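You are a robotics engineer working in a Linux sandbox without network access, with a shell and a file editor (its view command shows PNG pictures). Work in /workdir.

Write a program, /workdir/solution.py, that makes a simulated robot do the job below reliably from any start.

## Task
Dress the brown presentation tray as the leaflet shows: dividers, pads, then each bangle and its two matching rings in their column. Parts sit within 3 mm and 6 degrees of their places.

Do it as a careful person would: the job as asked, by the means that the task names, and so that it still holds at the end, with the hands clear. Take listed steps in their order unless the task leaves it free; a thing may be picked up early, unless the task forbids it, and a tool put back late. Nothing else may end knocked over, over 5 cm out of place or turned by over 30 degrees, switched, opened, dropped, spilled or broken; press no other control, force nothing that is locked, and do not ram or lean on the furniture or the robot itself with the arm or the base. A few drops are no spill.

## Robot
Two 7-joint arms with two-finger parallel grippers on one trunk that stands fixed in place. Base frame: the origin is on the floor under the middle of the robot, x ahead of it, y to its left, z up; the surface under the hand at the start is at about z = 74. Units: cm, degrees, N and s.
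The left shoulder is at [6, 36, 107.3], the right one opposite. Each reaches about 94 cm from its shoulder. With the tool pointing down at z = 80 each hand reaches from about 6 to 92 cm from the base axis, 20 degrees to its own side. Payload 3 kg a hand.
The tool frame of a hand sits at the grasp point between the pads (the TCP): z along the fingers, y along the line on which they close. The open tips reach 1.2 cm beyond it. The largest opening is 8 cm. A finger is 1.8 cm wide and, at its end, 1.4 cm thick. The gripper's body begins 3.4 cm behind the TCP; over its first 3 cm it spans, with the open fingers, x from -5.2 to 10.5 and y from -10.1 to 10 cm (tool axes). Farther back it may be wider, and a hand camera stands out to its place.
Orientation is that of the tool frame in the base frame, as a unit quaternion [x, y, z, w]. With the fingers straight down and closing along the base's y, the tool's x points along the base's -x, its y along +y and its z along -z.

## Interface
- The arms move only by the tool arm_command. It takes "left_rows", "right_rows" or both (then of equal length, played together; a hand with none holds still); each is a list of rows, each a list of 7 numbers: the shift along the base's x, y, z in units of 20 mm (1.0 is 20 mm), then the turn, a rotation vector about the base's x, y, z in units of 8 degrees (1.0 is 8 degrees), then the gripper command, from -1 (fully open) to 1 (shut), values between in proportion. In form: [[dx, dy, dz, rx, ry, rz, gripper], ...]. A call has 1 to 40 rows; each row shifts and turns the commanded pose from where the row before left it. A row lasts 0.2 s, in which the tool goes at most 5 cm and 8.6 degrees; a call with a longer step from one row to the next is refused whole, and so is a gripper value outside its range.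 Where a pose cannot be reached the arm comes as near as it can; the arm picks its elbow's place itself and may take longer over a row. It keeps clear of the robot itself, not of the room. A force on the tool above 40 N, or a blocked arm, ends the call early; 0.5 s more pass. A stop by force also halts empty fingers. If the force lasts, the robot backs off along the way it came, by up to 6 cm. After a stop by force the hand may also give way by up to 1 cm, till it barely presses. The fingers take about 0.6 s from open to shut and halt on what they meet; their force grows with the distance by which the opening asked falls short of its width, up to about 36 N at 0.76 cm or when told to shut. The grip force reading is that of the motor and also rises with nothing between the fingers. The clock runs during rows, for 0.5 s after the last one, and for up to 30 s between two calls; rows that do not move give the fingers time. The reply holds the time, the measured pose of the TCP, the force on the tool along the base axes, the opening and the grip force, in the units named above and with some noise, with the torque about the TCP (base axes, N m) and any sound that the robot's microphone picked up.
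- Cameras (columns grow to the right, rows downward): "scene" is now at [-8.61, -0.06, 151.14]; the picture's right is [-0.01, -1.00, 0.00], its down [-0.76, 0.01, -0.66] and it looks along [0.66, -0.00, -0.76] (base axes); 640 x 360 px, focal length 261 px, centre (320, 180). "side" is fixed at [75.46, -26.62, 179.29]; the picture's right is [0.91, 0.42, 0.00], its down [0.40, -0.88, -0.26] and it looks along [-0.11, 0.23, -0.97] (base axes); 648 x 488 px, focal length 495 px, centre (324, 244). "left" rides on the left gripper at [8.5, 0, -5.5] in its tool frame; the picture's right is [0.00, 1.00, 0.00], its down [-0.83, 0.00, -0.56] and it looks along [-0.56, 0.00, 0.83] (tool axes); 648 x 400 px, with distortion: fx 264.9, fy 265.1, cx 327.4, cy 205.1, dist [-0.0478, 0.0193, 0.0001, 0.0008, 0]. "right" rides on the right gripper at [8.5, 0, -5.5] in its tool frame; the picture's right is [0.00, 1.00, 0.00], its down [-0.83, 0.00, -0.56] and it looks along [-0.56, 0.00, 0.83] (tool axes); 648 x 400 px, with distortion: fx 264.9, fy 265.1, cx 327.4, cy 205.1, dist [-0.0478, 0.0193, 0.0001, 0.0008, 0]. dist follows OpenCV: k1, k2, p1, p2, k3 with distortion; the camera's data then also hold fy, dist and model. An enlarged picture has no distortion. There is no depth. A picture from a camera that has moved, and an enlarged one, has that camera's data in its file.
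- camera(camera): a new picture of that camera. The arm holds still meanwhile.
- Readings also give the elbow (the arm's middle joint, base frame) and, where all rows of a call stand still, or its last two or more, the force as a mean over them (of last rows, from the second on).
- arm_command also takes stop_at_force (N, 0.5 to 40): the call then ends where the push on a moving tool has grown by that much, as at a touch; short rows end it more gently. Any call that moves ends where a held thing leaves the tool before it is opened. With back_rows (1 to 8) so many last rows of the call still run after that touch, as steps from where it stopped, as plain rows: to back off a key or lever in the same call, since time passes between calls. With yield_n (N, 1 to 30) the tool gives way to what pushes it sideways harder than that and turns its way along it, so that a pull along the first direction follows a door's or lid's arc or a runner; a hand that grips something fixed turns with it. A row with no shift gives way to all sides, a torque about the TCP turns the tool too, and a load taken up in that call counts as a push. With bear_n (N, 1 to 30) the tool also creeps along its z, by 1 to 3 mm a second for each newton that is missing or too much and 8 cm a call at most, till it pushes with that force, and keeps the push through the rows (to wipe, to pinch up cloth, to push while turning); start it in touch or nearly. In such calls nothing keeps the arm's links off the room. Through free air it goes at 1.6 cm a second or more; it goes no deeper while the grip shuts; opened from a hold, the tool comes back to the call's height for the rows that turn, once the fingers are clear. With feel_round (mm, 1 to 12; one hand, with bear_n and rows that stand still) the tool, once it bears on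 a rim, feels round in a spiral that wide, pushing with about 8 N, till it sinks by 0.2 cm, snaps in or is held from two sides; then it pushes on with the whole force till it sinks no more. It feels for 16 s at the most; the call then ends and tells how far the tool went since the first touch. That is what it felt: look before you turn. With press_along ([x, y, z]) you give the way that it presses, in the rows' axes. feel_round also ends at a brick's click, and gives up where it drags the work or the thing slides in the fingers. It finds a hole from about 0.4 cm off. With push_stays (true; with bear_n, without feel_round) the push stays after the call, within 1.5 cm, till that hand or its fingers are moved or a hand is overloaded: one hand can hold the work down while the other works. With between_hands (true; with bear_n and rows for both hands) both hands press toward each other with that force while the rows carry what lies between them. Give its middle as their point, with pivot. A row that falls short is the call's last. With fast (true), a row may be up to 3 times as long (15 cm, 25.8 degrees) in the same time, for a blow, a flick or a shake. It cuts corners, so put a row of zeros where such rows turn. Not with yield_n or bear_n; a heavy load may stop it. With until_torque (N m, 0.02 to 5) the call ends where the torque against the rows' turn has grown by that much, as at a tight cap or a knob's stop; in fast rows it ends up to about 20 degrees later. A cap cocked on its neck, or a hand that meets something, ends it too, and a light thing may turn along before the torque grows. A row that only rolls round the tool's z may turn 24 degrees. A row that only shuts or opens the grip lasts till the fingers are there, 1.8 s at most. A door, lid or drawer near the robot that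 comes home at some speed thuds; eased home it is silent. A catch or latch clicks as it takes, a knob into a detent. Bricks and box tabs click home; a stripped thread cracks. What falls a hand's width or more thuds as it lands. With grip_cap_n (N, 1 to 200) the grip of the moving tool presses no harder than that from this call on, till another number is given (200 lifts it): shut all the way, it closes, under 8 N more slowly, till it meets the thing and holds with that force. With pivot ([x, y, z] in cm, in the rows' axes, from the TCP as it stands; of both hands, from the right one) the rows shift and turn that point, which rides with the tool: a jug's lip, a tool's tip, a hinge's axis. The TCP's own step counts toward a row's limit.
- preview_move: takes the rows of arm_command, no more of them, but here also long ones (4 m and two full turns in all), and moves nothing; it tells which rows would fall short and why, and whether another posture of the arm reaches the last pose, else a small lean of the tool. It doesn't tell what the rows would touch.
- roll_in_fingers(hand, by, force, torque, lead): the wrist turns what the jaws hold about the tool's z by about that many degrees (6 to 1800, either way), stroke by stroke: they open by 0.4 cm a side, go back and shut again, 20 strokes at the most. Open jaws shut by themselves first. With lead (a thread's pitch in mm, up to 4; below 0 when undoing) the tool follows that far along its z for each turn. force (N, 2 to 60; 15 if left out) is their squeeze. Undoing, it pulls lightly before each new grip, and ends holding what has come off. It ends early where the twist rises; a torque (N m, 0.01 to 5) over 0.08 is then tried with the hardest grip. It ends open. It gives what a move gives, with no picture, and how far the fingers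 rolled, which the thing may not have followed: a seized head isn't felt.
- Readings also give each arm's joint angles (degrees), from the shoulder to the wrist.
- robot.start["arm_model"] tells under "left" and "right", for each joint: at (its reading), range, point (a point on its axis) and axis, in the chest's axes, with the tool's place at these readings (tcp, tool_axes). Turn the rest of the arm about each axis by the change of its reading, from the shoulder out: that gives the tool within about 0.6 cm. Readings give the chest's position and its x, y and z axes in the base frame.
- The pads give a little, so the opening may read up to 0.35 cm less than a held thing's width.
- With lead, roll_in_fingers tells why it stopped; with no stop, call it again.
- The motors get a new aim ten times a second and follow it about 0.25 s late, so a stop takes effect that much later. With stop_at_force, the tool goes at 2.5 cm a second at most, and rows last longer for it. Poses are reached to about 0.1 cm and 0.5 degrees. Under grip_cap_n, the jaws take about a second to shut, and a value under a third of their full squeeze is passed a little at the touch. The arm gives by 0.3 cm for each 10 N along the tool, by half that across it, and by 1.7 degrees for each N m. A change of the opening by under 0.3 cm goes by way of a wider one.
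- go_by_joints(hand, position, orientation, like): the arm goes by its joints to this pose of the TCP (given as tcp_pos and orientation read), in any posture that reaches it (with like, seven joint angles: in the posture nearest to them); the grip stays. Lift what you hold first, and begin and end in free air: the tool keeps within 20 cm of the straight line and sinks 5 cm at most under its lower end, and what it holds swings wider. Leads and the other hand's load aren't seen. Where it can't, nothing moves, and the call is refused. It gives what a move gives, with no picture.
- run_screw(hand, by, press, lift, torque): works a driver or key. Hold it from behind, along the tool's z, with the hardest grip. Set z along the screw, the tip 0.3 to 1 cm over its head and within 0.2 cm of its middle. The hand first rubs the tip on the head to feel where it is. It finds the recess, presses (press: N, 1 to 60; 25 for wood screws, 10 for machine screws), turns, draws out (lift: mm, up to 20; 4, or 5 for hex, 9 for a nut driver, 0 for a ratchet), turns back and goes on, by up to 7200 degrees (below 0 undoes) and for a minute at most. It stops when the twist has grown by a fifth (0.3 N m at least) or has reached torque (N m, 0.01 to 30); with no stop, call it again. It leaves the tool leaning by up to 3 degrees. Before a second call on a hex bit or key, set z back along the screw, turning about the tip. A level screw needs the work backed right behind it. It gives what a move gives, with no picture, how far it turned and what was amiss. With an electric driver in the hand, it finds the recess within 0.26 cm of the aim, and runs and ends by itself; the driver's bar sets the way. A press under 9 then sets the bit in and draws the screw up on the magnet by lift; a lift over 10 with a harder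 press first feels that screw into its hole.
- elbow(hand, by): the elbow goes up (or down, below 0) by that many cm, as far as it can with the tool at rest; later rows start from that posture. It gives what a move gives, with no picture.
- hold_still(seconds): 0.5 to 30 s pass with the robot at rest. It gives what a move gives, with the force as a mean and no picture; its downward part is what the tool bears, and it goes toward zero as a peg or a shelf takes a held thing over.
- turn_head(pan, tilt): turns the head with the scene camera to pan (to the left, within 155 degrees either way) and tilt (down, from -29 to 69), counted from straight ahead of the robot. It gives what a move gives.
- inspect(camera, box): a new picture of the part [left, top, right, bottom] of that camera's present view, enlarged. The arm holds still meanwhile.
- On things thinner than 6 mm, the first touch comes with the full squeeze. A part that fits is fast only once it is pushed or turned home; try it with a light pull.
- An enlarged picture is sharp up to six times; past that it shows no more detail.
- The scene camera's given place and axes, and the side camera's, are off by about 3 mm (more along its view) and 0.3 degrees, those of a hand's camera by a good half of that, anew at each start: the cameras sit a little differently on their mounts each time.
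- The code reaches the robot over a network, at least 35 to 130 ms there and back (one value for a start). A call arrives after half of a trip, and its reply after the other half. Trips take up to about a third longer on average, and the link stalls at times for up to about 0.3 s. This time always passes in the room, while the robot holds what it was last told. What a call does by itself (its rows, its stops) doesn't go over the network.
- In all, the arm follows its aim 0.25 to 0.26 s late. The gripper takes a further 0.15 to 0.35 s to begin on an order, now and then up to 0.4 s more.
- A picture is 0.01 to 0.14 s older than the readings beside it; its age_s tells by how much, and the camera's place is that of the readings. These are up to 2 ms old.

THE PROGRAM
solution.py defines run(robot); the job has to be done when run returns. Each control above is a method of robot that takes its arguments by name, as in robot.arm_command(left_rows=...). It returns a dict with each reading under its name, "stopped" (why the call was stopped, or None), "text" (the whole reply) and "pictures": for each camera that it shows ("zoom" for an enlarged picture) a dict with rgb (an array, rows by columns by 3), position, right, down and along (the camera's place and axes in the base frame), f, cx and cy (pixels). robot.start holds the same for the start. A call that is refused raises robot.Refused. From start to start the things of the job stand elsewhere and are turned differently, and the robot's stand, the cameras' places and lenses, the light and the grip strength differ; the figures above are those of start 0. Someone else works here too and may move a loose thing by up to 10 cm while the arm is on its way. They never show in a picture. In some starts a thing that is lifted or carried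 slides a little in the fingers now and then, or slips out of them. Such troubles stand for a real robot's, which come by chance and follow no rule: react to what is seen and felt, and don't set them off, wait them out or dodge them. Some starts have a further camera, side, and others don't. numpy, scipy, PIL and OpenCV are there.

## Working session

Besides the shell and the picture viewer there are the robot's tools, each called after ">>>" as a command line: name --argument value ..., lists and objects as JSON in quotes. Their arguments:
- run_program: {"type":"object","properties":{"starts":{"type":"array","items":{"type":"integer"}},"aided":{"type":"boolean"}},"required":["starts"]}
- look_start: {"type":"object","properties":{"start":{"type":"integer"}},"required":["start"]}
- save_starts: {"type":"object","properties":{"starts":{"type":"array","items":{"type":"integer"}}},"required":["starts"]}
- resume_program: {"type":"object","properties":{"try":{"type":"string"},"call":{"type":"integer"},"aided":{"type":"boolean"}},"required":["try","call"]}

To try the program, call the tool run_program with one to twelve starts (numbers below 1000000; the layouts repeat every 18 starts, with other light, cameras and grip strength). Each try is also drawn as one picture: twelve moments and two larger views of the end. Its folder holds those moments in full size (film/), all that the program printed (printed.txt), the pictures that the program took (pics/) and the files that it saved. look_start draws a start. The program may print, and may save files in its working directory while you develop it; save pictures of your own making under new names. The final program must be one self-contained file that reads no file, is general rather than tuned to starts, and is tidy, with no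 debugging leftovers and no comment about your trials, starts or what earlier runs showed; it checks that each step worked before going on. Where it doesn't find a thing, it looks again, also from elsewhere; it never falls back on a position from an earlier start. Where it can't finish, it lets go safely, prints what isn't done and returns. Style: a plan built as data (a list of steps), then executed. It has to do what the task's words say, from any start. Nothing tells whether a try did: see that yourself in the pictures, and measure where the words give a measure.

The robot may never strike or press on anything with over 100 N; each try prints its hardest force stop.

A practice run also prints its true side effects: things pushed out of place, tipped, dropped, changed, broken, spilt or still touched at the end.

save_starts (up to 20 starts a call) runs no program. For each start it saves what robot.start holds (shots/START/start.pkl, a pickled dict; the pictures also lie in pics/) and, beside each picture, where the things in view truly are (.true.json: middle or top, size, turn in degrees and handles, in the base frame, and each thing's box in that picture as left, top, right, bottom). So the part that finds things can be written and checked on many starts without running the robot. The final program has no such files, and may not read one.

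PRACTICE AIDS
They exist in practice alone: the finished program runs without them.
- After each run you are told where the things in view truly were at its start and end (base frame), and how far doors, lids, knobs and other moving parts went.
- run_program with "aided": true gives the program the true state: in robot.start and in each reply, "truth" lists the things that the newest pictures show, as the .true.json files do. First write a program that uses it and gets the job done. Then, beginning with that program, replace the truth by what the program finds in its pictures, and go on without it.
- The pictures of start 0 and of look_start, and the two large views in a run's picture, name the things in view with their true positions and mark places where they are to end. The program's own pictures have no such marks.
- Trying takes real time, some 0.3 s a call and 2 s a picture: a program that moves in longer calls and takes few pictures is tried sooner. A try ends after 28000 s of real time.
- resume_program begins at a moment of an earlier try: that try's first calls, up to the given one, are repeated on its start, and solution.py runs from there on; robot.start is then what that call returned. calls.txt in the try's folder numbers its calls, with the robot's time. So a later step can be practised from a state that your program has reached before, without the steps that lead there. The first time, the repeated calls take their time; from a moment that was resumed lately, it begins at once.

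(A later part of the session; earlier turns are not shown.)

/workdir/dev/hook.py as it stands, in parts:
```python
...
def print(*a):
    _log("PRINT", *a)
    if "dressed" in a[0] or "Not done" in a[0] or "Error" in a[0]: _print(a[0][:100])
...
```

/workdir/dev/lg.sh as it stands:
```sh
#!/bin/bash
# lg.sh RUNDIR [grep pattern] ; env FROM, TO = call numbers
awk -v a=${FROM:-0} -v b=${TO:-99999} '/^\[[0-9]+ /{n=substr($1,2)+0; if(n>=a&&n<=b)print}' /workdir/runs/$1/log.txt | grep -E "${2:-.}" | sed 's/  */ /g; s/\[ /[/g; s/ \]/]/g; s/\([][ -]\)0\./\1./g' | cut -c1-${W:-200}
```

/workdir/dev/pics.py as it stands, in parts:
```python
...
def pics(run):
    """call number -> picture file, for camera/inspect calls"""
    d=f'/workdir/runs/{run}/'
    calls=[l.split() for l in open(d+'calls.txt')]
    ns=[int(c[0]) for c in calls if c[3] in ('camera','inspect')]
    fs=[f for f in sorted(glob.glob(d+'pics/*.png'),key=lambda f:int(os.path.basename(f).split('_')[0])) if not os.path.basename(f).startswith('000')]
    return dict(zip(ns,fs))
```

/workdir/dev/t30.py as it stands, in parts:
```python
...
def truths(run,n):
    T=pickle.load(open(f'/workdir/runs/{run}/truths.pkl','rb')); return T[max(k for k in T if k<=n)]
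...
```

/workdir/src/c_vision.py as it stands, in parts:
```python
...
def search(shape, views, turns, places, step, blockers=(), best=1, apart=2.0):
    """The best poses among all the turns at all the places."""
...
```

```bash
cd /workdir; for s in 123 128; do echo == $s; W=125 FROM=49 dev/lg.sh 021_start$s "FORCED|TROUBLE|sight|  tri|near|aside|in_place|handed|pressed|held|choose" | sed -E 's/tri ([0-9]) .* ->/tri \1/; s/ put .*(RELAY|FLAT)/ \1/; s/ put \[.*//' | head -48; done
```

```text
== 123
[51 105s] FORCED DROP row 10 [70.68 -4.14 84.61]
[54 109s] TROUBLE forced drop 
[64 140s] tri 3 [71.12 -4.73 77.08] yaw 89.6 tilt 8.2 q .73 est-true [.02 .05 .02] T
[64 140s] sight [71.12 -4.73 77.08] yaw 89.6 tilt 8.2 q .68 est-true [.02 .05 .02] TILT 8 z 78.3
[65 140s] choose right cost .8/0.0 pick [71.11 -4.43 79.16] yaw 89.6 tilt 8.2
[68 161s] sight [71.13 -4.73 77.06] yaw 89.7 tilt 8.1 q .76 est-true [.02 .04 .] TILT 8 z 78.3
[70 165s] near True [71.14 -4.73 77.05] yaw 89.7 tilt 8.2 [.81, .88] est-true [.03 .05 -.01] TILT 8 z 78.3
[76 174s] held [.07 -.04 .08 -.11 -.11 -.06] w .24 [.19, .24] est-true [.05 .12 .04]
[78 180s] pressed True off [.01 .03 .1] [-.03 -.02 .13]
[85 188s] in_place long divider True [.02 .01 .02 .01 -.05 -.01] q .74 
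[86 188s] choose right cost 3.9/0.0 pick [70.8 -24.63 77.2] yaw 87.7 tilt 2.9
[89 191s] sight [70.6 -22.46 75.23] yaw 89.9 tilt .4 q .76 est-true [.09 .04 -.02]
[91 195s] near True [70.57 -22.45 75.27] yaw 89.7 tilt .5 [.82, .91] est-true [.06 .05 .02]
[96 205s] FORCED DROP row 7 [69.49 -17.32 88.66]
[99 210s] TROUBLE forced drop 
[108 222s] tri 3 [69.44 -15.08 75.99] yaw -90.5 tilt 7.7 q .78 est-true [.04 -.01 -
[108 222s] sight [69.44 -15.08 75.99] yaw 89.5 tilt 7.7 q .73 est-true [.04 -.01 -.07] TILT 8 z 77.3
[109 222s] choose right cost 1.1/0.0 pick [69.42 -16.78 78.34] yaw 89.5 tilt 7.7
[112 247s] sight [69.47 -15.05 75.96] yaw 89.7 tilt 7.6 q .83 est-true [.04 .02 -.1] TILT 8 z 77.3
[114 251s] near True [69.45 -15.04 75.96] yaw 89.6 tilt 7.7 [.86, .92] est-true [.04 .02 -.1] TILT 8 z 77.3
[120 261s] held [.09 -.01 .11 .14 -.4 -.02] w .22 [.33, .28] est-true [.04 .13 .09]
[123 286s] pressed True off [.05 .22 .05] [.01 -.07 .54]
[130 295s] in_place left short divider True [-.05 .03 . -.02 -.02 .07] q .81 
[131 295s] choose right cost 1.3/0.0 pick [73.55 -24.5 77.57] yaw 89.4 tilt 3.6
[134 299s] sight [73.79 -22.44 75.23] yaw 89.9 tilt .4 q .77 est-true [.08 .05 -.02]
[136 303s] near True [73.77 -22.44 75.25] yaw 89.7 tilt .4 [.83, .9] est-true [.06 .06 .]
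[141 314s] FORCED DROP row 7 [71.51 -17.37 88.58]
[144 318s] TROUBLE forced drop 
[153 331s] tri 3 [71.25 -14.61 75.95] yaw -90.3 tilt 5.5 q .81 est-true [.04 .01 -.
[153 331s] sight [71.25 -14.61 75.95] yaw 89.7 tilt 5.5 q .73 est-true [.04 .01 -.] TILT 5 z 77.2
[154 331s] choose right cost 1.0/0.0 pick [71.22 -16.4 78.23] yaw 89.7 tilt 5.5
[157 357s] sight [71.27 -14.6 75.95] yaw 89.8 tilt 5.4 q .84 est-true [.05 .02 -.01] TILT 5 z 77.2
[159 361s] near True [71.29 -14.59 75.93] yaw 89.7 tilt 5.6 [.85, .89] est-true [.07 .03 -.03] TILT 5 z 77.2
[165 370s] held [.03 -.03 .12 .09 -.05 .08] w .24 [.27, .31] est-true [-.01 .07 .02]
[170 428s] pressed False off [-.4 -.2 1.48] [-.04 -.16 -1.42]
[177 441s] held [-.12 .03 -.11 .09 4. .08] w .24 [.15, .32] est-true [.02 .13 .09] TILT 4 z 87.2
[182 499s] pressed False off [.25 .62 1.86] [.21 -.53 -.45]
[186 505s] held [-.01 .02 .08 .14 .22 -.02] w .24 [.2, .3] est-true [-. .05 .09] TILT 4 z 87.4
[192 553s] pressed False off [.51 -.01 1.86] [.54 -1.21 -2.7]
[196 563s] aside [45.82 -2.63 74.08] yaw 87.9 tilt .4
[199 568s] TROUBLE it doesn't go into its place 
[200 568s] choose right cost 1.1/0.0 pick [45.75 -4.64 76.17] yaw 87.9 tilt .4
[203 572s] sight [45.84 -2.86 73.95] yaw 87.9 tilt .3 q .73 est-true [.04 .04 -.1]
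[205 576s] near True [45.87 -2.84 73.9] yaw 87.8 tilt .2 [.69, .66] est-true [.07 .06 -.15]
[211 586s] held [-.07 -.01 .17 .14 .14 -.05] w .23 [.2, .32] est-true [-.01 .02 .06]
[216 644s] pressed False off [-.27 .08 .62] [-.2 -.68 2.82]
[224 660s] held [.14 -.02 .13 -.06 -3.59 -.03] w .23 [.08, .33] est-true [.07 .12 .04] TILT 4 z 87.8
[229 718s] pressed False off [-.01 -.39 .77] [.59 -.7 -2.04]
== 128
[52 105s] FORCED DROP row 6 [68.79 -13.27 84.41]
[55 110s] TROUBLE forced drop 
[65 145s] tri 3 [71.99 -22.47 75.18] yaw 90.1 tilt .8 q .70 est-true [.08 .03 -.07]
[65 145s] sight [71.99 -22.47 75.18] yaw 90.1 tilt .8 q .60 est-true [.08 .03 -.07]
[66 145s] choose right cost .7/0.0 pick [71.96 -22.47 77.28] yaw 90.1 tilt .8
[69 166s] sight [72. -22.46 75.22] yaw 90.0 tilt 1.1 q .68 est-true [.07 .04 -.03]
[71 171s] near True [71.96 -22.47 75.25] yaw 90.0 tilt .7 [.73, .83] est-true [.05 .04 -.]
[77 181s] held [.01 -.09 .06 -.26 -.36 .05] w .21 [.24, .26] est-true [.05 .04 -.05]
[79 186s] pressed True off [.09 .07 .31] [-.02 .03 .19]
[87 195s] in_place long divider True [.03 -.01 .02 -.03 -.04 -.02] q .74 
[88 195s] choose right cost 1.1/0.0 pick [65.63 -24.59 77.16] yaw 89.4 tilt .6
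[91 198s] sight [65.57 -22.42 75.24] yaw 89.9 tilt .4 q .77 est-true [.06 .08 -.01]
[93 203s] near True [65.55 -22.42 75.27] yaw 89.8 tilt .5 [.84, .91] est-true [.04 .08 .02]
[98 213s] FORCED DROP row 12 [62.7 -5.38 88.55]
[101 217s] TROUBLE forced drop 
[110 250s] tri 3 [63.01 -2.76 76.68] yaw -91.0 tilt 9.4 q .70 est-true [. .04 -.09] 
[110 250s] sight [63.01 -2.76 76.68] yaw 89.0 tilt 9.4 q .72 est-true [. .04 -.09] TILT 10 z 78.0
[112 270s] choose left cost 1.1/0.0 pick [63.04 -.45 78.43] yaw -91.0 tilt 9.4
[125 320s] tri 3 [63.05 -2.75 77.05] yaw -90.7 tilt 11.5 q .55 est-true [-.08 .06 .2
[125 320s] sight [63.05 -2.75 77.05] yaw 89.3 tilt 11.5 q .71 est-true [-.08 .06 .27] TILT 10 z 78.0
[129 359s] near True [63.27 -2.92 76.82] yaw 89.4 tilt 11.5 [.3, .83] est-true [.13 -.11 .05] TILT 10 z 78.0
[135 372s] held [-.03 -.09 .21 .39 -.65 -.48] w .5 [.4, .46] est-true [-.24 -.09 .28]
[140 429s] pressed False off [.31 .18 1.76] [-.09 -.31 .03]
[147 440s] held [.12 -.01 .13 .14 -2.04 .15] w .5 [.33, .44] est-true [-.26 -.14 .34]
[152 498s] pressed False off [.04 .3 1.84] [-.17 -.2 .12]
[156 503s] held [.02 . .1 .14 -1.52 .09] w .5 [.31, .45] est-true [-.28 -.09 .29] TILT 4 z 87.7
[161 560s] pressed False off [.33 .37 1.84] [.34 -.79 -.55]
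[165 570s] aside [39.58 -7.33 75.44] yaw -96.3 tilt .3
[168 574s] TROUBLE it doesn't go into its place 
[169 574s] choose left cost 1.0/0.0 pick [39.81 -5.35 77.54] yaw -96.3 tilt .3
[172 578s] sight [39.49 -6.71 74.49] yaw -98.3 tilt .3 q .48 est-true [-.32 .59 .44]
[174 582s] near True [39.86 -7.21 74.1] yaw -96.5 tilt .1 [.48, .49] est-true [.05 .09 .05]
[180 596s] held [.18 -.04 .13 .26 -1. -.2] w .52 [.22, .31] est-true [-.2 -.06 .29]
[185 654s] pressed False off [-.04 .22 1.42] [-.32 .1 2.57]
[193 665s] held [.14 -.02 .32 .03 -3.65 .06] w .51 [.13, .33] est-true [-.19 -.09 .29] TILT 4 z 87.8
[198 722s] pressed False off [-.14 .12 1.17] [-.06 -1.8 -.59]
[202 727s] held [.01 .01 -.01 .11 .44 -.19] w .52 [.19, .5] est-true [-.19 -.14 .38] TILT 4 z 87.6
[207 785s] pressed False off [.35 .07 .89] [-.18 -.35 -.25]
[211 795s] aside [40.24 -5.88 74.85] yaw -99.7 tilt 1.1
[214 799s] TROUBLE it doesn't go into its place 
[215 799s] choose left cost 1.0/0.0 pick [40.55 -3.94 76.98] yaw -99.7 tilt 1.1
[226 820s] tri 3 [40.91 -1.41 75.65] yaw -99.9 tilt 12.2 q .44 est-true [.46 4.13 1
[226 820s] sight [40.91 -1.41 75.65] yaw -99.9 tilt 12.2 q .51 est-true [.46 4.13 1.57]
[230 856s] choose left cost 1.1/0.0 pick [41.15 .08 78.13] yaw -99.9 tilt 12.2
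[233 862s] near True [40.97 -1.43 75.66] yaw -100.0 tilt 12.6 [.39, .66] est-true [.51 4.1 1.58]
[239 871s] held [.1 .07 .08 . .01 .15] w .23 [.06, .22] est-true [14.07 14.33 13.67] TILT 90 z 74.1
[244 928s] pressed False off [.26 .09 1.24] [.05 .59 -2.82]
[251 941s] held [-.2 -. -.21 .09 5.51 -.08] w .23 [.09, .23] est-true [14. 14.28 13.28] TILT 90 z 74.1
```

```bash
cd /workdir && W=135 FROM=116 TO=130 dev/lg.sh 021_start123; W=135 FROM=160 TO=183 dev/lg.sh 021_start123; W=200 dev/lg.sh 021_start127 "STOP|TROUBLE"; cd dev; python - <<'E'
from t30 import *
for n in (125,130,152,164,176,185):
    print(n,[(t['centre'],t.get('tilt'),t.get('yaw')) for t in truths('021_start123',n) if 'divider' in t['name']])
print(sorted(k for k in pics('021_start123') if 160<k<190))
E
```

```text
[116 255s] feel False off [.01 .05 .05] f [.8 .3 .6]
[117 256s] took w .27 err [.04 -.01 .07] f [.3 .2 -.5]
[119 261s] tray True [67.52 5. 75.47] yaw -.2 tilt .0 [.92, .82] .62
[120 261s] held [.09 -.01 .11 .14 -.4 -.02] w .22 [.33, .28] est-true [.04 .13 .09]
[122 268s] feel True off [-.02 .02 2.04] f [-.1 -.6 -.2]
[123 286s] feel: ['first touch: [.05, .16, -.01]'] False
[123 286s] pressed True off [.05 .22 .05] [.01 -.07 .54]
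[127 291s] tray True [67.55 5.24 75.45] yaw -.2 tilt .0 [.28, .8] .8
[130 295s] tray True [67.53 5.24 75.46] yaw -.2 tilt .1 [.8, .77] .8
[130 295s] in_place left short divider True [-.05 .03 . -.02 -.02 .07] q .81 
[130 295s] STEP right short divider cpu 115
[161 366s] feel False off [-.05 .06 -.02] f [-.5 .7 .3]
[162 367s] took w .24 err [.06 .04 .] f [.2 -.3 1.2]
[164 370s] tray True [67.54 5.27 75.44] yaw -.2 tilt .0 [.89, .87] .74
[165 370s] held [.03 -.03 .12 .09 -.05 .08] w .24 [.27, .31] est-true [-.01 .07 .02]
[167 377s] feel True off [-.09 .08 2.28] f [.4 -1. .1]
[168 394s] feel: ['rst touch: [-.02, -.23, -.31]'] False
[169 411s] feel: ['first touch: [-.03, .0, -.08]'] False
[170 428s] feel: ['first touch: [-.26, -.05, .0]'] False
[170 428s] pressed False off [-.4 -.2 1.48] [-.04 -.16 -1.42]
[174 434s] head tray [67.48 5.13 75.48] yaw -.9 tilt .1 [.77]
[174 434s] AGAIN moved False [67.54 5.27 75.44] yaw -.2 tilt .0 [.77]
[176 441s] tray True [67.51 5.11 75.46] yaw -1.2 tilt .0 [.77, .76] .75
[177 441s] held [-.12 .03 -.11 .09 4. .08] w .24 [.15, .32] est-true [.02 .13 .09] TILT 4 z 87.2
[179 448s] feel True off [.09 .16 2.31] f [1.1 . 1.1]
[180 466s] feel: ['first touch: [.11, .13, -.04]'] False
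[181 482s] feel: ['irst touch: [.04, -.02, -.01]'] False
[182 499s] feel: [' first touch: [-.06, .31, .0]'] False
[182 499s] pressed False off [.25 .62 1.86] [.21 -.53 -.45]
[57 114s] TROUBLE forced drop 
[96 225s] TROUBLE the left arm fell short 
[105 265s] STOP stopped in row 13 (left hand): the arm was blocked (forearm on something outside); the commanded pose is now the measured one
[105 265s] TROUBLE stopped in row 13 (left hand): the arm was blocked (forearm on something outside) 
[106 267s] STOP stopped (left hand): the arm was blocked; the commanded pose is now the measured one
[107 268s] STOP stopped in row 2 (left hand): the arm was blocked; the commanded pose is now the measured one
[107 268s] TROUBLE stopped in row 2 (left hand): the arm was blocked 
[122 297s] STOP stopped in row 10 (right hand): the force on the tool passed its limit at 40 N (the readings are from after the stop); the commanded pose is now the measured one
[136 320s] STOP stopped in row 8 (right hand): the held thing left the tool; the commanded pose is now the measured one
[139 324s] TROUBLE stopped in row 8 (right hand): the held thing left the tool 
[199 469s] TROUBLE forced drop 
[259 629s] TROUBLE forced drop 
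125 [([67.5, 5.0, 76.7], 0, -90.0), ([65.5, 10.7, 87.7], 0, -90.0), ([73.7, -22.5, 76.5], 0, -90.0)]
130 [([67.5, 5.2, 76.7], 0, -90.0), ([67.5, 9.0, 76.7], 0, -180.0), ([73.7, -22.5, 76.5], 0, -90.0)]
152 [([67.5, 5.2, 76.7], 0, -90.0), ([67.5, 9.0, 76.7], 0, -180.0), ([71.2, -14.5, 77.2], 5, -90.0)]
164 [([67.5, 5.2, 76.7], 0, -90.0), ([67.5, 9.0, 76.7], 0, -180.0), ([65.5, 3.6, 87.7], 0, -90.0)]
176 [([61.7, 3.9, 85.4], 7, 1.0), ([57.9, 3.9, 84.9], 7, -89.0), ([65.3, 3.4, 87.2], 4, -90.0)]
185 [([67.4, 6.3, 77.7], 6, -89.0), ([67.3, 10.0, 77.9], 6, -171.0), ([65.3, 3.2, 87.4], 4, -91.0)]
[164, 165, 173, 174, 176, 177, 185, 186]
```

```bash
cd /workdir && python - <<'E'
import re,glob,collections
out=collections.defaultdict(list)
for f in sorted(glob.glob('runs/0[12][0-9]_*/log.txt')):
    if int(f[5:8])<13: continue
    step=None; seq=[]
    for l in open(f):
        m=re.search(r'STEP (.*) cpu',l)
        if m: step=m[1]
        if '  held' in l: seq=[]
        m=re.search(r'feel (True|False) off \[(.*?)\]',l)
        if m: seq=[('T' if m[1]=='True' else 'F')+"%.2f"%(float(m[2].split()[2])-0.4)]
        m=re.search(r'feel: .*\[(.*?)\]\'\] (\w+)',l)
        if m: seq.append('('+m[1].replace('0.','.').replace(' ','')+')'+m[2][0])
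        m=re.search(r'pressed (\w+) off \[(.*?)\]',l)
        if m and step:
            k=' '.join(step.split()[-2:]) if ('div' in step or 'pad' in step) else step.split()[-1]
            out[k].append((f[5:-8].replace('_start','/'),seq,m[1],[float(x) for x in m[2].split()]))
for k,v in out.items():
    hard=[x for x in v if len(x[1])>1]
    print(k,len(v),'needed feel',len(hard),'failed',sum(x[2]=='False' for x in v))
    if 'div' in k:
        seen=set()
        for x in hard:
            if x[0] in ('021/123','021/128','018/107') and x[0] in seen and x[2]=='False': continue
            if x[2]=='False': seen.add(x[0])
            print('   ',x[0],' '.join(x[1]),x[2][0],x[3])
E
```

```text
long divider 53 needed feel 20 failed 5
    013/2 T1.78 (-.04,.11,-.01)F T [0.05, 0.16, 0.03]
    013/5 T0.88 (.09,.13,-.04)F T [0.12, 0.13, 0.0]
    014/10 T1.92 (-.12,-.15,-.9)T (.01,.17,-.03)F (-.31,.08,-.03)F F [-0.25, 0.08, 0.97]
    014/10 T1.03 (-.07,-.04,-.91)T T [0.01, 0.04, 0.11]
    015/11 T1.86 (-.16,-.05,-.9)T (-.36,-.08,-.9)T T [-0.27, -0.07, 0.04]
    015/14 T1.15 (.06,-.04,-.51)F T [0.15, -0.09, -0.01]
    016/2 T1.86 (.18,-.38,-.88)T (.04,.17,-.03)F (-.22,-.09,-.03)F F [0.16, -0.34, 0.9]
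    016/2 T1.79 (-.01,.02,-1.54)T T [-0.08, 0.03, 0.01]
    016/4 T1.86 (-.24,-.06,-1.8)T T [-0.08, -0.06, 0.05]
    018/105 T1.83 (-.06,.14,-.02)F T [0.0, 0.11, 0.01]
    018/107 T1.86 (-.03,.0,-.79)T (-.14,-.08,-.92)T T [-0.01, 0.11, 0.1]
    018/109 T0.94 (-.34,.05,-.9)T T [-0.22, 0.05, 0.04]
    019/114 T1.82 (.01,.03,-.62)T (-.33,-.15,-.91)T T [-0.23, -0.25, -0.01]
    019/115 T1.86 (.06,-.08,-.86)T (.01,-.07,-.93)T T [-0.01, -0.07, 0.06]
    020/120 T1.77 (.1,.23,-.03)F T [0.17, 0.32, 0.08]
    021/126 T1.74 (-.05,.1,-.01)F T [0.06, 0.06, 0.06]
    021/130 T2.09 (.03,-.36,-.75)T (.05,-.01,-.06)F (-.25,-.02,-.01)F F [-0.02, -0.48, 1.24]
    021/130 T2.13 (.11,.33,-.72)T (-.02,.03,-.13)F (-.12,-.32,-.06)F F [-0.07, 0.04, 1.19]
    021/130 T2.12 (-.22,-.32,-.85)T (.03,-.13,-.21)F (-.1,.14,-.03)F F [-0.33, -0.21, 1.03]
    021/130 T1.70 (-.25,.33,-.93)T T [-0.16, 0.35, 0.0]
short divider 110 needed feel 86 failed 20
    013/0 T1.78 (.02,.07,-1.8)T T [0.08, -0.06, -0.04]
    013/0 T1.76 (.03,-.08,-1.62)T T [0.07, 0.08, 0.0]
    013/2 T1.76 (.01,.11,.0)F T [0.09, 0.0, -0.01]
    013/2 T1.82 (.12,-.02,.0)F T [0.26, -0.11, 0.03]
    013/3 T1.67 (-.09,.04,-.15)F T [0.13, 0.11, -0.09]
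    013/4 T1.72 (.06,-.03,-.01)F T [0.14, 0.18, 0.04]
    013/4 T1.81 (-.03,.16,-1.8)T T [-0.08, 0.1, 0.0]
    013/5 T1.25 (-.11,-.09,-.21)F T [-0.03, 0.03, 0.08]
    013/5 T1.66 (-.3,.4,-.84)T (.01,-.1,-.63)T T [-0.21, 0.33, 0.1]
    014/6 T1.83 (.0,-.33,-1.8)T T [0.08, -0.26, -0.0]
    014/9 T1.83 (-.01,.05,-.95)T (-.11,-.16,-.69)T T [-0.2, -0.1, 0.03]
    014/9 T1.80 (-.05,.11,-1.77)T T [0.0, 0.07, 0.01]
    015/1 T1.69 (.01,-.05,-1.58)T T [0.23, 0.1, -0.04]
    015/11 T1.77 (-.02,-.03,-1.65)T T [-0.04, -0.03, 0.03]
    015/12 T1.71 (-.02,-.02,-1.65)T T [-0.13, 0.08, -0.02]
    015/12 T1.80 (-.06,-.22,-.6)T (-.23,.17,-1.2)T T [-0.22, -0.01, -0.03]
    015/14 T1.85 (.0,.17,-1.8)T T [0.01, 0.16, 0.04]
    015/14 T1.51 (.03,.02,-1.17)T T [0.16, 0.18, -0.0]
    015/17 T1.85 (.03,.15,-1.8)T T [0.02, 0.1, 0.06]
    015/17 T1.85 (-.1,.2,-1.8)T T [-0.05, 0.09, 0.05]
    016/13 T1.81 (.08,.06,-.57)T (.06,-.1,-.83)T T [0.24, 0.0, -0.03]
    016/15 T1.86 (.11,-.16,-.03)F T [0.23, -0.27, 0.05]
    016/15 T1.84 (.02,.18,-1.8)T T [0.06, 0.07, 0.03]
    016/3 T1.78 (.01,.29,-1.75)T T [-0.26, 0.3, -0.01]
    016/4 T1.90 (-.22,-.2,-1.79)T T [-0.11, -0.23, 0.11]
    016/4 T1.66 (.03,-.19,-.01)F T [0.13, -0.05, -0.02]
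    018/100 T1.90 (.03,.19,-1.8)T T [0.07, 0.12, 0.09]
    018/100 T1.88 (-.12,-.14,-1.79)T T [-0.07, 0.07, 0.07]
    018/101 T1.65 (-.02,-.06,-1.11)T T [0.02, -0.07, -0.02]
    018/101 T1.83 (.16,.11,-.69)T (-.11,-.43,-1.15)T T [0.02, -0.31, -0.05]
    018/102 T1.81 (-.07,-.04,-1.63)T T [-0.0, 0.03, 0.11]
    018/102 T1.89 (-.25,.4,-1.8)T T [-0.17, 0.32, 0.07]
    018/103 T1.73 (-.07,.27,-1.5)T T [-0.06, 0.19, 0.02]
    018/103 T1.71 (-.04,-.02,-1.38)T T [0.03, -0.05, -0.01]
    018/105 T1.86 (.26,.04,-1.76)T T [0.2, 0.07, 0.04]
    018/105 T1.74 (-.07,.14,-1.8)T T [-0.04, 0.04, -0.07]
    018/106 T1.90 (.06,-.43,-1.8)T T [0.09, -0.34, 0.11]
    018/106 T1.95 (-.22,-.12,-1.8)T T [-0.15, -0.08, 0.16]
    018/109 T1.88 (.05,-.14,-.03)F T [0.09, -0.13, 0.04]
    018/109 T1.77 (-.07,.0,-.54)T (-.15,.03,-.73)F T [-0.22, -0.09, -0.03]
    018/112 T1.84 (-.2,-.01,-1.8)T T [-0.27, 0.08, 0.03]
    018/112 T1.70 (-.1,-.02,-1.48)T T [0.02, -0.01, 0.02]
    019/110 T1.80 (-.04,-.06,-.59)T (-.4,.05,-.75)F T [-0.3, -0.0, 0.34]
    019/110 T1.72 (-.3,-.14,-1.46)T T [-0.33, -0.07, 0.07]
    019/111 T1.70 (.09,-.19,-.01)F T [0.04, -0.2, -0.0]
    019/114 T1.78 (-.04,.01,-.51)T (-.21,-.23,-1.04)T T [-0.05, -0.03, 0.07]
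    020/120 T2.52 (.05,-.11,-.08)F (.06,-.02,.0)F (-.14,.36,-.01)F F [0.32, 0.25, 1.12]
    020/120 T1.68 (.14,-.17,-.03)F T [0.02, -0.06, 0.08]
    020/120 T1.85 (.11,.03,-.03)F T [0.15, 0.06, 0.04]
    020/122 T1.71 (.01,.01,-1.68)T T [0.09, 0.06, -0.05]
    020/122 T1.76 (.07,-.09,-1.68)T T [0.08, -0.04, 0.01]
    020/124 T1.77 (.07,.12,-1.8)T T [0.16, 0.14, -0.05]
    020/124 T1.82 (.23,-.17,-1.8)T T [0.21, -0.02, -0.04]
    020/125 T1.76 (.13,.14,-1.8)T T [0.06, 0.22, -0.09]
    020/125 T1.74 (.11,-.33,-1.79)T T [0.17, -0.14, -0.05]
    021/121 T1.83 (.06,.04,-1.8)T T [0.18, 0.03, 0.02]
    021/121 T1.75 (.05,.18,-.01)F T [0.06, 0.24, -0.02]
    021/123 T1.64 (.05,.16,-.01)F T [0.05, 0.22, 0.05]
    021/123 T1.88 (-.02,-.23,-.31)F (-.03,.0,-.08)F (-.26,-.05,.0)F F [-0.4, -0.2, 1.48]
    021/123 T1.89 (-.2,-.18,-1.57)T T [-0.12, -0.05, 0.31]
    021/126 T1.89 (.03,-.23,-1.76)T T [0.01, -0.22, 0.1]
    021/127 T1.77 (.23,.14,-.01)F T [0.32, 0.14, 0.05]
    021/128 T2.02 (.02,.1,-.09)F (.15,-.17,-.08)F (.01,.34,-.06)F F [0.31, 0.18, 1.76]
    021/128 T1.77 (-.02,.02,-1.57)T T [0.05, -0.02, 0.04]
    021/129 T1.91 (-.1,.03,-1.73)T T [-0.08, 0.03, 0.12]
    021/129 T1.91 (-.13,.03,-1.77)T T [-0.24, 0.11, 0.06]
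    021/130 T1.77 (-.12,-.02,-.56)T (-.17,-.05,-1.03)T T [-0.04, 0.03, 0.01]
    021/130 T2.40 (.03,.01,-.5)T (-.09,-.19,-1.81)T T [0.08, -0.0, 0.02]
    021/131 T1.76 (-.11,-.03,-1.7)T T [-0.05, -0.06, 0.01]
bangle pad 100 needed feel 10 failed 1
ring pad 102 needed feel 15 failed 1
bangle 68 needed feel 0 failed 0
ring 108 needed feel 8 failed 3
```

```bash
cd /workdir && W=165 FROM=57 TO=140 dev/lg.sh 021_start127 | grep -vE "tray True|PRINT|STEP" | sed -E 's/tri ([0-9]) .* ->/tri \1/' | cut -c1-165; W=250 dev/lg.sh 021_start127 "leaflet"; cd dev; python -c "
from t30 import *
print(sorted(k for k in pics('021_start127') if 80<k<135))"
```

```text
[57 114s] TROUBLE forced drop 
[59 115s] elbow right [36.91 -31.44 116.48] [36.14 -28.72 117.75]
[67 145s] tri 3 [80.88 -4.64 77.22] yaw 98.3 tilt 87.5 q .74 est-true [.03 -.04 -.03] TILT 90 z 77.2
[67 145s] sight [80.88 -4.64 77.22] yaw 98.3 tilt 87.5 q .73 est-true [.03 -.04 -.03] TILT 90 z 77.2
[68 145s] choose right cost 2.9/2.0 pick [79.56 -14.6 79.82] yaw 90.1 tilt 8.4 put [39.76 8.01 96.07] yaw -.0 tilt 45.0 FLAT
[71 166s] sight [80.86 -4.64 77.22] yaw 98.2 tilt 87.7 q .70 est-true [.01 -.05 -.03] TILT 90 z 77.2
[73 170s] near True [80.87 -4.63 77.21] yaw 98.3 tilt 88.4 [.71, .75] est-true [.02 -.03 -.03] TILT 90 z 77.2
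[75 175s] feel False off [-.06 .05 .05] f [. . -.2]
[76 176s] took w 2.39 err [.11 .07 -.44] f [-.6 .1 -.3]
[84 198s] feel False off [.03 .01 -.08] f [-.3 .8 -.5]
[85 200s] took w .25 err [-.05 -.1 -.03] f [.3 .3 -.8]
[85 200s] handed [49.95 7.69 94.73] yaw -179.5 tilt 43.8 [.81, .7] est-true [-.05 -.15 .03] TILT 44 z 95.6
[93 221s] feel True off [-.08 .17 6.19] f [-.8 -.8 -.2]
[96 225s] TROUBLE the left arm fell short 
[97 225s] preview left hand would fall short: row 4, 5 (row 4: joint 1 at its end (1 is at the shoulder); short by 10.9 cm and 1.0 degrees; another posture of the ar
[98 225s] preview left hand would fall short: row 4, 5 (row 4: joint 1 at its end (1 is at the shoulder); short by 2.2 cm and .0 degrees; another posture of the arm 
[99 225s] choose left cost 2.4/1.6 pick [63.86 -4.01 80.98] yaw -92.2 tilt 16.9 put [77.69 5.08 77.49] yaw -89.8 tilt 16.1 
[101 226s] elbow left [38.64 37.19 110.81] [38.64 37.19 110.81]
[104 261s] elbow left [38.33 37.83 113.09] [37.64 37.08 116.06]
[105 265s] STOP stopped in row 13 (left hand): the arm was blocked (forearm on something outside); the commanded pose is now the measured one
[105 265s] TROUBLE stopped in row 13 (left hand): the arm was blocked (forearm on something outside) 
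[106 267s] STOP stopped (left hand): the arm was blocked; the commanded pose is now the measured one
[106 267s] elbow left [19.01 61.92 122.59] [18.84 62.01 122.4]
[107 268s] STOP stopped in row 2 (left hand): the arm was blocked; the commanded pose is now the measured one
[107 268s] TROUBLE stopped in row 2 (left hand): the arm was blocked 
[108 271s] elbow left [18.63 61.96 123.12] [6.94 41.27 139.34]
[110 275s] elbow left [-7.38 49.21 134.04] [-7.46 39.97 136.71]
[111 275s] choose right cost 2.9/2.0 pick [63.94 -6.62 76.87] yaw 79.5 tilt 2.8 put [56.74 -12.6 75.31] yaw 90.2 tilt .0 RELAY FLAT
[114 279s] sight [63.18 -3.8 75.6] yaw -98.5 tilt 89.5 q .67 est-true [. -.04 -.09] TILT 93 z 75.7
[116 284s] near True [63.21 -3.84 75.58] yaw -98.2 tilt 89.9 [.72, .81] est-true [.04 -.07 -.12] TILT 93 z 75.7
[118 289s] feel False off [.06 -.05 .04] f [1.4 -.2 .2]
[119 290s] took w 2.39 err [-.07 -.07 -.46] f [-.5 .1 .2]
[122 297s] STOP stopped in row 10 (right hand): the force on the tool passed its limit at 40 N (the readings are from after the stop); the commanded pose is now the 
[122 297s] feel True off [-.12 . 1.11] f [-.3 -.2 1.4]
[122 297s] aside [55.38 -10.13 73.97] yaw 90.3 tilt 90.0
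[126 301s] choose right cost 4.2/2.0 pick [56.68 -20.34 75.22] yaw 90.3 tilt .0 put [60.21 8.01 96.07] yaw 180.0 tilt 45.0 FLAT
[128 303s] elbow right [28.9 -36.57 130.55] [27.01 -31.46 132.07]
[130 307s] sight [55.46 -10.06 74.06] yaw 90.3 tilt 89.6 q .76 est-true [.11 -.05 -.03] TILT 90 z 74.1
[132 311s] near True [55.44 -10.07 74.08] yaw 90.4 tilt 89.9 [.76, .78] est-true [.09 -.06 -.02] TILT 90 z 74.1
[134 316s] feel True off [.02 -.03 .39] f [1.1 .3 .]
[135 317s] took w 2.36 err [-.03 -.03 -.07] f [. -.7 1.7]
[136 320s] STOP stopped in row 8 (right hand): the held thing left the tool; the commanded pose is now the measured one
[139 324s] TROUBLE stopped in row 8 (right hand): the held thing left the tool 
[4 5s] tray [77.17 5.23 75.52] yaw .2 tilt .1 mat [75.04 4.61 74.03] yaw .2 tilt .1 leaflet [94.27 10.81 74.46] yaw 1.7 tilt 24.3
[82, 103, 114, 116, 130, 132]
```

```bash
cd /workdir && wc -l src/* && cat src/a_geom.py src/b_parts.py
```

```text
  217 src/a_geom.py
  112 src/b_parts.py
  377 src/c_vision.py
  165 src/d_hand.py
  196 src/e_bench.py
  223 src/f_planner.py
  530 src/g_job.py
 1820 total
import itertools
from collections import namedtuple
from dataclasses import dataclass, field

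import cv2
import numpy as np
from scipy.spatial import cKDTree
from scipy.spatial.transform import Rotation


# ------------------------------------------------------------------ poses (4 x 4; cm and degrees)

def turn(vector):
    return Rotation.from_rotvec(vector, degrees=True).as_matrix()


def turn_vector(matrix):
    return Rotation.from_matrix(matrix).as_rotvec(degrees=True)


def pose(place=(0, 0, 0), axes=None, yaw=0.0):
    T = np.eye(4)
    T[:3, :3] = turn([0, 0, yaw]) if axes is None else axes
    T[:3, 3] = place
    return T


def inverse(T):
    return np.linalg.inv(T)


def apply(T, points):
    return np.asarray(points, float) @ T[:3, :3].T + T[:3, 3]


def nudged(T, step):
    """T moved by a shift and a turn vector, both in its own axes."""
    return T @ pose(step[:3], turn(step[3:]))


def shifted(T, shift):
    return pose(shift) @ T


def difference(A, B):
    """The step for which nudged(A, step) is B."""
    D = inverse(A) @ B
    return np.r_[D[:3, 3], turn_vector(D[:3, :3])]


def within(step, distance, angle):
    return np.linalg.norm(step[:3]) < distance and np.linalg.norm(step[3:]) < angle


def yaw_of(T):
    return float(np.degrees(np.arctan2(T[1, 0] - T[0, 1], T[0, 0] + T[1, 1])))


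def tilt_of(T):
    return float(np.degrees(np.arccos(np.clip(abs(T[2, 2]), 0, 1))))


def wrapped(angle, period=360.0):
    return (angle + period / 2) % period - period / 2


def unit(v):
    return v / (np.linalg.norm(v, axis=-1, keepdims=True) + 1e-12)


def span(low, high, step):
    return np.linspace(low, high, int(np.ceil((high - low) / step - 1e-9)) + 1)


def either_way(angles):
    return [0] + [sign * angle for angle in angles for sign in (1, -1)]


def grid(*axes):
    return np.stack(np.meshgrid(*axes, indexing="ij"), -1).reshape(-1, len(axes))


# ------------------------------------------------------------------ shapes

class Box:
    def __init__(self, x, y, z):
        self.low, self.high = np.sort(np.array([x, y, z], float), axis=1).T

    def holds(self, points, margin=0.0):
        return ((points > self.low - margin) & (points < self.high + margin)).all(-1)

    def edges(self, spacing):
        """Rows of: point, direction, the normals on either side, sharpness, length."""
        rows, axes = [], np.eye(3)
        middle, half = (self.low + self.high) / 2, (self.high - self.low) / 2
        for k, a, b in itertools.product(range(3), (-1, 1), (-1, 1)):
            n1, n2 = a * axes[(k + 1) % 3], b * axes[(k + 2) % 3]
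            count = max(1, round(2 * half[k] / spacing))
            for t in (np.arange(count) + 0.5) / count * 2 - 1:
                rows.append(np.r_[middle + (n1 + n2 + t * axes[k]) * half, axes[k], n1, n2, 1, 2 * half[k] / count])
        return np.array(rows)

    def skin(self, spacing):
        points = grid(*[span(a, b, spacing) for a, b in zip(self.low, self.high)])
        return points[~self.holds(points, -1e-6)]


class Lathe:
    """A body of revolution about z. Its profile of (radius, z) runs counter-clockwise."""

    def __init__(self, profile, y=0.0, smooth=()):
        self.profile, self.axis, self.smooth = np.array(profile, float), np.array([0, y, 0.0]), smooth
        radius, z = self.profile[:, 0].max(), self.profile[:, 1]
        self.low, self.high = self.axis + [-radius, -radius, z.min()], self.axis + [radius, radius, z.max()]
        self.sides = np.roll(self.profile, -1, 0) - self.profile
        self.normals = unit(self.sides[:, ::-1] * [1, -1])

    def holds(self, points, margin=0.0):
        r, z = np.hypot(points[..., 0], points[..., 1] - self.axis[1]), points[..., 2]
        inside = np.ones(r.shape, bool)
        for start, side, normal in zip(self.profile, self.sides, self.normals):
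            if start[0] > 0 or side[0] > 0:
                inside &= (r - start[0]) * normal[0] + (z - start[1]) * normal[1] < margin
        return inside

    @staticmethod
    def spun(pair, angles):
        return np.stack([pair[0] * np.cos(angles), pair[0] * np.sin(angles), np.full(len(angles), pair[1])], 1)

    def edges(self, spacing):
        count = 8 * max(5, round(self.high[0] * np.pi / 4 / spacing))
        angles, half, ones = np.arange(count) * 2 * np.pi / count, np.pi / count, np.ones((count, 1))
        rows = []
        for k, (corner, side, normal) in enumerate(zip(self.profile, self.sides, self.normals)):
            if corner[0] > 0:
                rows.append(np.hstack([self.axis + self.spun(corner, angles), self.spun((1, 0), angles + np.pi / 2),
                                       self.spun(self.normals[k - 1], angles), self.spun(normal, angles),
                                       ones * (k not in self.smooth), ones * 2 * half * corner[0]]))
            if corner[0] > 0 and normal[0] > 0.1:
                pieces = max(1, round(np.linalg.norm(side) / spacing))
                for t in (np.arange(pieces) + 0.5) / pieces:
                    rows.append(np.hstack([self.axis + self.spun(corner + t * side, angles), self.spun(unit(side), angles),
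                                           self.spun(normal, angles - half), self.spun(normal, angles + half),
                                           ones * 0, ones * np.linalg.norm(side) / pieces]))
        return np.vstack(rows)

    def skin(self, spacing):
        rows = []
        for corner, side in zip(self.profile, self.sides):
            for t in span(0, 1, spacing / np.linalg.norm(side))[:-1]:
                pair = corner + t * side
                rows.append(self.axis + self.spun(pair, span(0, 2 * np.pi, spacing / max(pair[0], spacing))[:-1]))
        return np.vstack(rows)


class Shape:
    """A union of solids, with the edges that a camera can see of it.

    stress gives each edge point its weight, so that telling features count for more.
    """

    def __init__(self, solids, spacing=0.15, stress=None, rounding=0.0):
        self.solids, self.rounding = solids, rounding
        self.low = np.min([s.low for s in solids], 0)
        self.high = np.max([s.high for s in solids], 0)
        self.corners = grid(*zip(self.low, self.high))
        self.skin = np.vstack([s.skin(max(0.3, 2 * spacing)) for s in solids])
        rows = np.vstack([s.edges(spacing) for s in solids])
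        point, n1, n2 = rows[:, 0:3], rows[:, 6:9], rows[:, 9:12]
        free = np.ones(len(rows), bool)
        for a, b in ((n1, n2), (n2, n1)):
            free &= ~self.holds(point + 0.02 * a - 0.01 * b) & ~self.holds(point + 0.02 * a + 0.01 * b)
        if stress:
            rows[:, 13] *= stress(point)
        self.rows = rows[free & (rows[:, 13] > 0)]

    def holds(self, points, margin=0.0):
        inside = np.zeros(points.shape[:-1], bool)
        for solid in self.solids:
            inside |= solid.holds(points, margin)
        return inside

    def hides(self, points, eye, margin):
        """Whether the shape, grown by margin, lies between each point and the eye."""
        hidden = np.zeros(len(points), bool)
        ray = eye - points + 1e-9
        origins, slowness = points.T.copy(), 1 / ray.T.copy()
        for solid in [self, *self.solids]:
            a, b = ((bound[:, None] - origins) * slowness for bound in (solid.low - margin, solid.high + margin))
            enter, leave = np.minimum(a, b).max(0, initial=0), np.maximum(a, b).min(0, initial=1)
            hit = np.flatnonzero((enter < leave) & ~hidden)
            if len(hit) and isinstance(solid, Lathe):
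                t = np.linspace(enter[hit], leave[hit], 24)
                hit = hit[solid.holds(points[hit] + t[..., None] * ray[hit], margin).any(0)]
            if solid is not self:
                hidden[hit] = True
            elif not len(hit):
                break
        return hidden

    def outline(self, eye, count):
        """About count points, evenly spread on the edges seen from the eye, and their directions."""
        point, along, n1, n2, sharp, length = np.split(self.rows, [3, 6, 9, 12, 13], 1)
        sight = unit(eye - point)
        f1, f2 = (sight * n1).sum(1), (sight * n2).sum(1)
        seen = ((f1 > 0) != (f2 > 0)) | ((sharp[:, 0] > 0) & (np.minimum(f1, f2) > 0.03))
        seen = np.flatnonzero(seen)
        seen = seen[~self.hides(point[seen], eye, -0.025)]
        run = np.cumsum(length[seen, 0] * np.linalg.norm(np.cross(along[seen], sight[seen]), axis=1))
        if len(seen):
            seen = seen[np.unique(np.searchsorted(run, (np.arange(count) + 0.5) / count * run[-1]))]
        point, along, n1, n2 = point[seen], along[seen], n1[seen], n2[seen]
        across = unit(np.cross(along, sight[seen]))
        across *= np.sign((across * (n1 + n2)).sum(1, keepdims=True))
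        across = np.where((np.minimum(f1, f2)[seen] > 0)[:, None], unit(n1 + n2), across)
        return point + self.rounding * sharp[seen] * (across - n1 - n2), along


# ------------------------------------------------------------------ the things of the job
# Each has its origin in the middle of its underside, except for the round ones (their middle)
# and the tray (the middle of its floor).

TABLE_Z, MAT_THICKNESS = 74.0, 1.0
PITCH, RIM, FLOOR = 7.5, 1.8, 0.5
DIVIDER_HEIGHT, PAD_SIDE, PAD_HEIGHT, PEG_OFFSET = 2.5, 7.1, 1.0, 1.8


def tray_shape(divided=False):
    inner_x, inner_y, wall, groove, slot = 7.35, 11.1, 0.9, 0.4, 0.18
    z = (-FLOOR, RIM)
    solids = [Box((-inner_x, inner_x), (-inner_y, inner_y), (-FLOOR, 0))]
    for s in (-1, 1):
        solids.append(Box((s * (inner_x + groove), s * (inner_x + wall)), (-inner_y - wall, inner_y + wall), z))
        solids.append(Box((-inner_x - groove, inner_x + groove), (s * (inner_y + groove), s * (inner_y + wall)), z))
        for y in ((-inner_y, -PITCH / 2 - slot), (-PITCH / 2 + slot, PITCH / 2 - slot), (PITCH / 2 + slot, inner_y)):
            solids.append(Box((s * inner_x, s * (inner_x + groove)), y, z))
        for x in ((-inner_x - groove, -slot), (slot, inner_x + groove)):
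            solids.append(Box(x, (s * inner_y, s * (inner_y + groove)), z))
        if divided:
            solids.append(Box((-7.675, 7.675), (s * PITCH / 2 - 0.15, s * PITCH / 2 + 0.15), (0, DIVIDER_HEIGHT)))
    if divided:
        solids.append(Box((-0.15, 0.15), (-11.425, 11.425), (0, DIVIDER_HEIGHT)))
    return Shape(solids, stress=lambda p: p[:, 2] > RIM - 0.01)


def divider_shape(length, notches, notch_on_top):
    """It lies along its x."""
    lower, upper = (0, DIVIDER_HEIGHT / 2), (DIVIDER_HEIGHT / 2, DIVIDER_HEIGHT)
    whole, cut = (lower, upper) if notch_on_top else (upper, lower)
    ends = [-length / 2] + [x + s * 0.19 for x in notches for s in (-1, 1)] + [length / 2]
    solids = [Box((-length / 2, length / 2), (-0.15, 0.15), whole)]
    solids += [Box(x, (-0.15, 0.15), cut) for x in zip(ends[::2], ends[1::2])]
    return Shape(solids, spacing=0.06, stress=lambda p: np.where(np.abs(p[:, :1] - ends).min(1) < 0.01, 4, 1))


def pad_shape(posts):
    base = Box((-PAD_SIDE / 2, PAD_SIDE / 2), (-PAD_SIDE / 2, PAD_SIDE / 2), (0.08, PAD_HEIGHT))
    return Shape([base] + posts, stress=lambda p: np.where(p[:, 2] > PAD_HEIGHT + 0.01, 2, 1), rounding=0.08)


def post(radius, shoulder, top_radius, top, y=0.0):
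    return Lathe([(0, 0.5), (radius, 0.5), (radius, shoulder), (top_radius, top), (0, top)], y, smooth=(2, 3))


def band_shape(inner, edge, outer, half):
    belly = outer - (outer - edge) / 4
    profile = [(inner, -half), (edge, -half), (belly, -half / 2), (outer, 0), (belly, half / 2), (edge, half), (inner, half)]
    return Shape([Lathe(profile, smooth=(1, 2, 3, 4, 5))])


# rest: height of the origin over what it lies on; period: the turn after which it looks the same
Kind = namedtuple("Kind", "name shape rest period colours")
RESINS = ("red", "yellow", "green")
LONG = Kind("long divider", divider_shape(22.85, (-PITCH / 2, PITCH / 2), True), 0.0, 180, ("pink",))
SHORT = Kind("short divider", divider_shape(15.35, (0,), False), 0.0, 180, ("pink",))
BANGLE_PAD = Kind("bangle pad", pad_shape([post(2.5, 2.95, 2.33, 3.2)]), 0.0, 90, ("cream",))
RING_PAD = Kind("ring pad", pad_shape([post(0.75, 3.2, 0.41, 4.0, s * PEG_OFFSET) for s in (-1, 1)]), 0.0, 180, ("cream",))
BANGLE = Kind("bangle", band_shape(2.9, 3.19, 3.3, 0.8), 0.8, 0, RESINS)
RING = Kind("ring", band_shape(0.88, 1.1, 1.17, 0.38), 0.4, 0, RESINS)
TRAY = Kind("tray", tray_shape(), FLOOR, 180, ())
DIVIDED_TRAY = tray_shape(divided=True)
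LEAFLET = Kind("leaflet", Shape([Box((0, 0.05), (-21, 21), (0, 29.7))], spacing=0.4), 0.0, 360, ())
MAT = Kind("mat", Shape([Box((-13.9, 13.9), (-42, 42), (0, MAT_THICKNESS))], spacing=0.3), 0.0, 180, ())
DIVIDERS, PADS, BANDS = (LONG, SHORT), (BANGLE_PAD, RING_PAD), (BANGLE, RING)

# What the dividers and the rings stand in at first, in their own axes.
RACK = Kind("rack", Shape([Box((s * 4.8, s * 6.6), (-1.7, 1.7), (-0.25, 0.8)) for s in (-1, 1)]), 0.25, 180, ())
STAND = Kind("stand", Shape([Lathe([(0, -1.4), (0.9, -1.4), (0.9, -0.4), (0, -0.4)])]), 1.4, 0, ())
HOLDERS = {LONG.name: RACK, SHORT.name: RACK, RING.name: STAND}

# Ranges of log(red / green) and log(green / blue) against white, and the share of a thing that has to show them.
TINTS = {"red": ((0.3, 2.0), (-0.3, 0.17), 0.17),
         "yellow": ((0.02, 0.3), (0.33, 2.0), 0.34),
         "green": ((-2.0, -0.06), (-0.03, 0.6), 0.17),
         "pink": ((0.07, 0.27), (-0.12, 0.12), 0.45),
         "cream": ((-0.15, 0.15), (-0.13, 0.17), 0.6)}


@dataclass(eq=False)
class Thing:
    kind: Kind
    pose: np.ndarray
    colour: str = ""
    quality: float = 1.0

    @property
    def place(self):
        return self.pose[:3, 3]

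    @property
    def points(self):
        return apply(self.pose, self.kind.shape.skin)

    def holds(self, points, margin=0.0):
        return self.kind.shape.holds(apply(inverse(self.pose), points), margin)

    def hides(self, points, eye, margin=0.08):
        back = inverse(self.pose)
        return self.kind.shape.hides(apply(back, points), apply(back, eye), margin)


def copies(kind, T, step=15):
    """The poses that look the same as T."""
    return [T @ pose(yaw=angle) for angle in np.arange(0, 360, kind.period or step)]


def nearest_copy(kind, T, like):
    angle = yaw_of(inverse(T) @ like)
    return T @ pose(yaw=angle - wrapped(angle, kind.period) if kind.period else angle)
```

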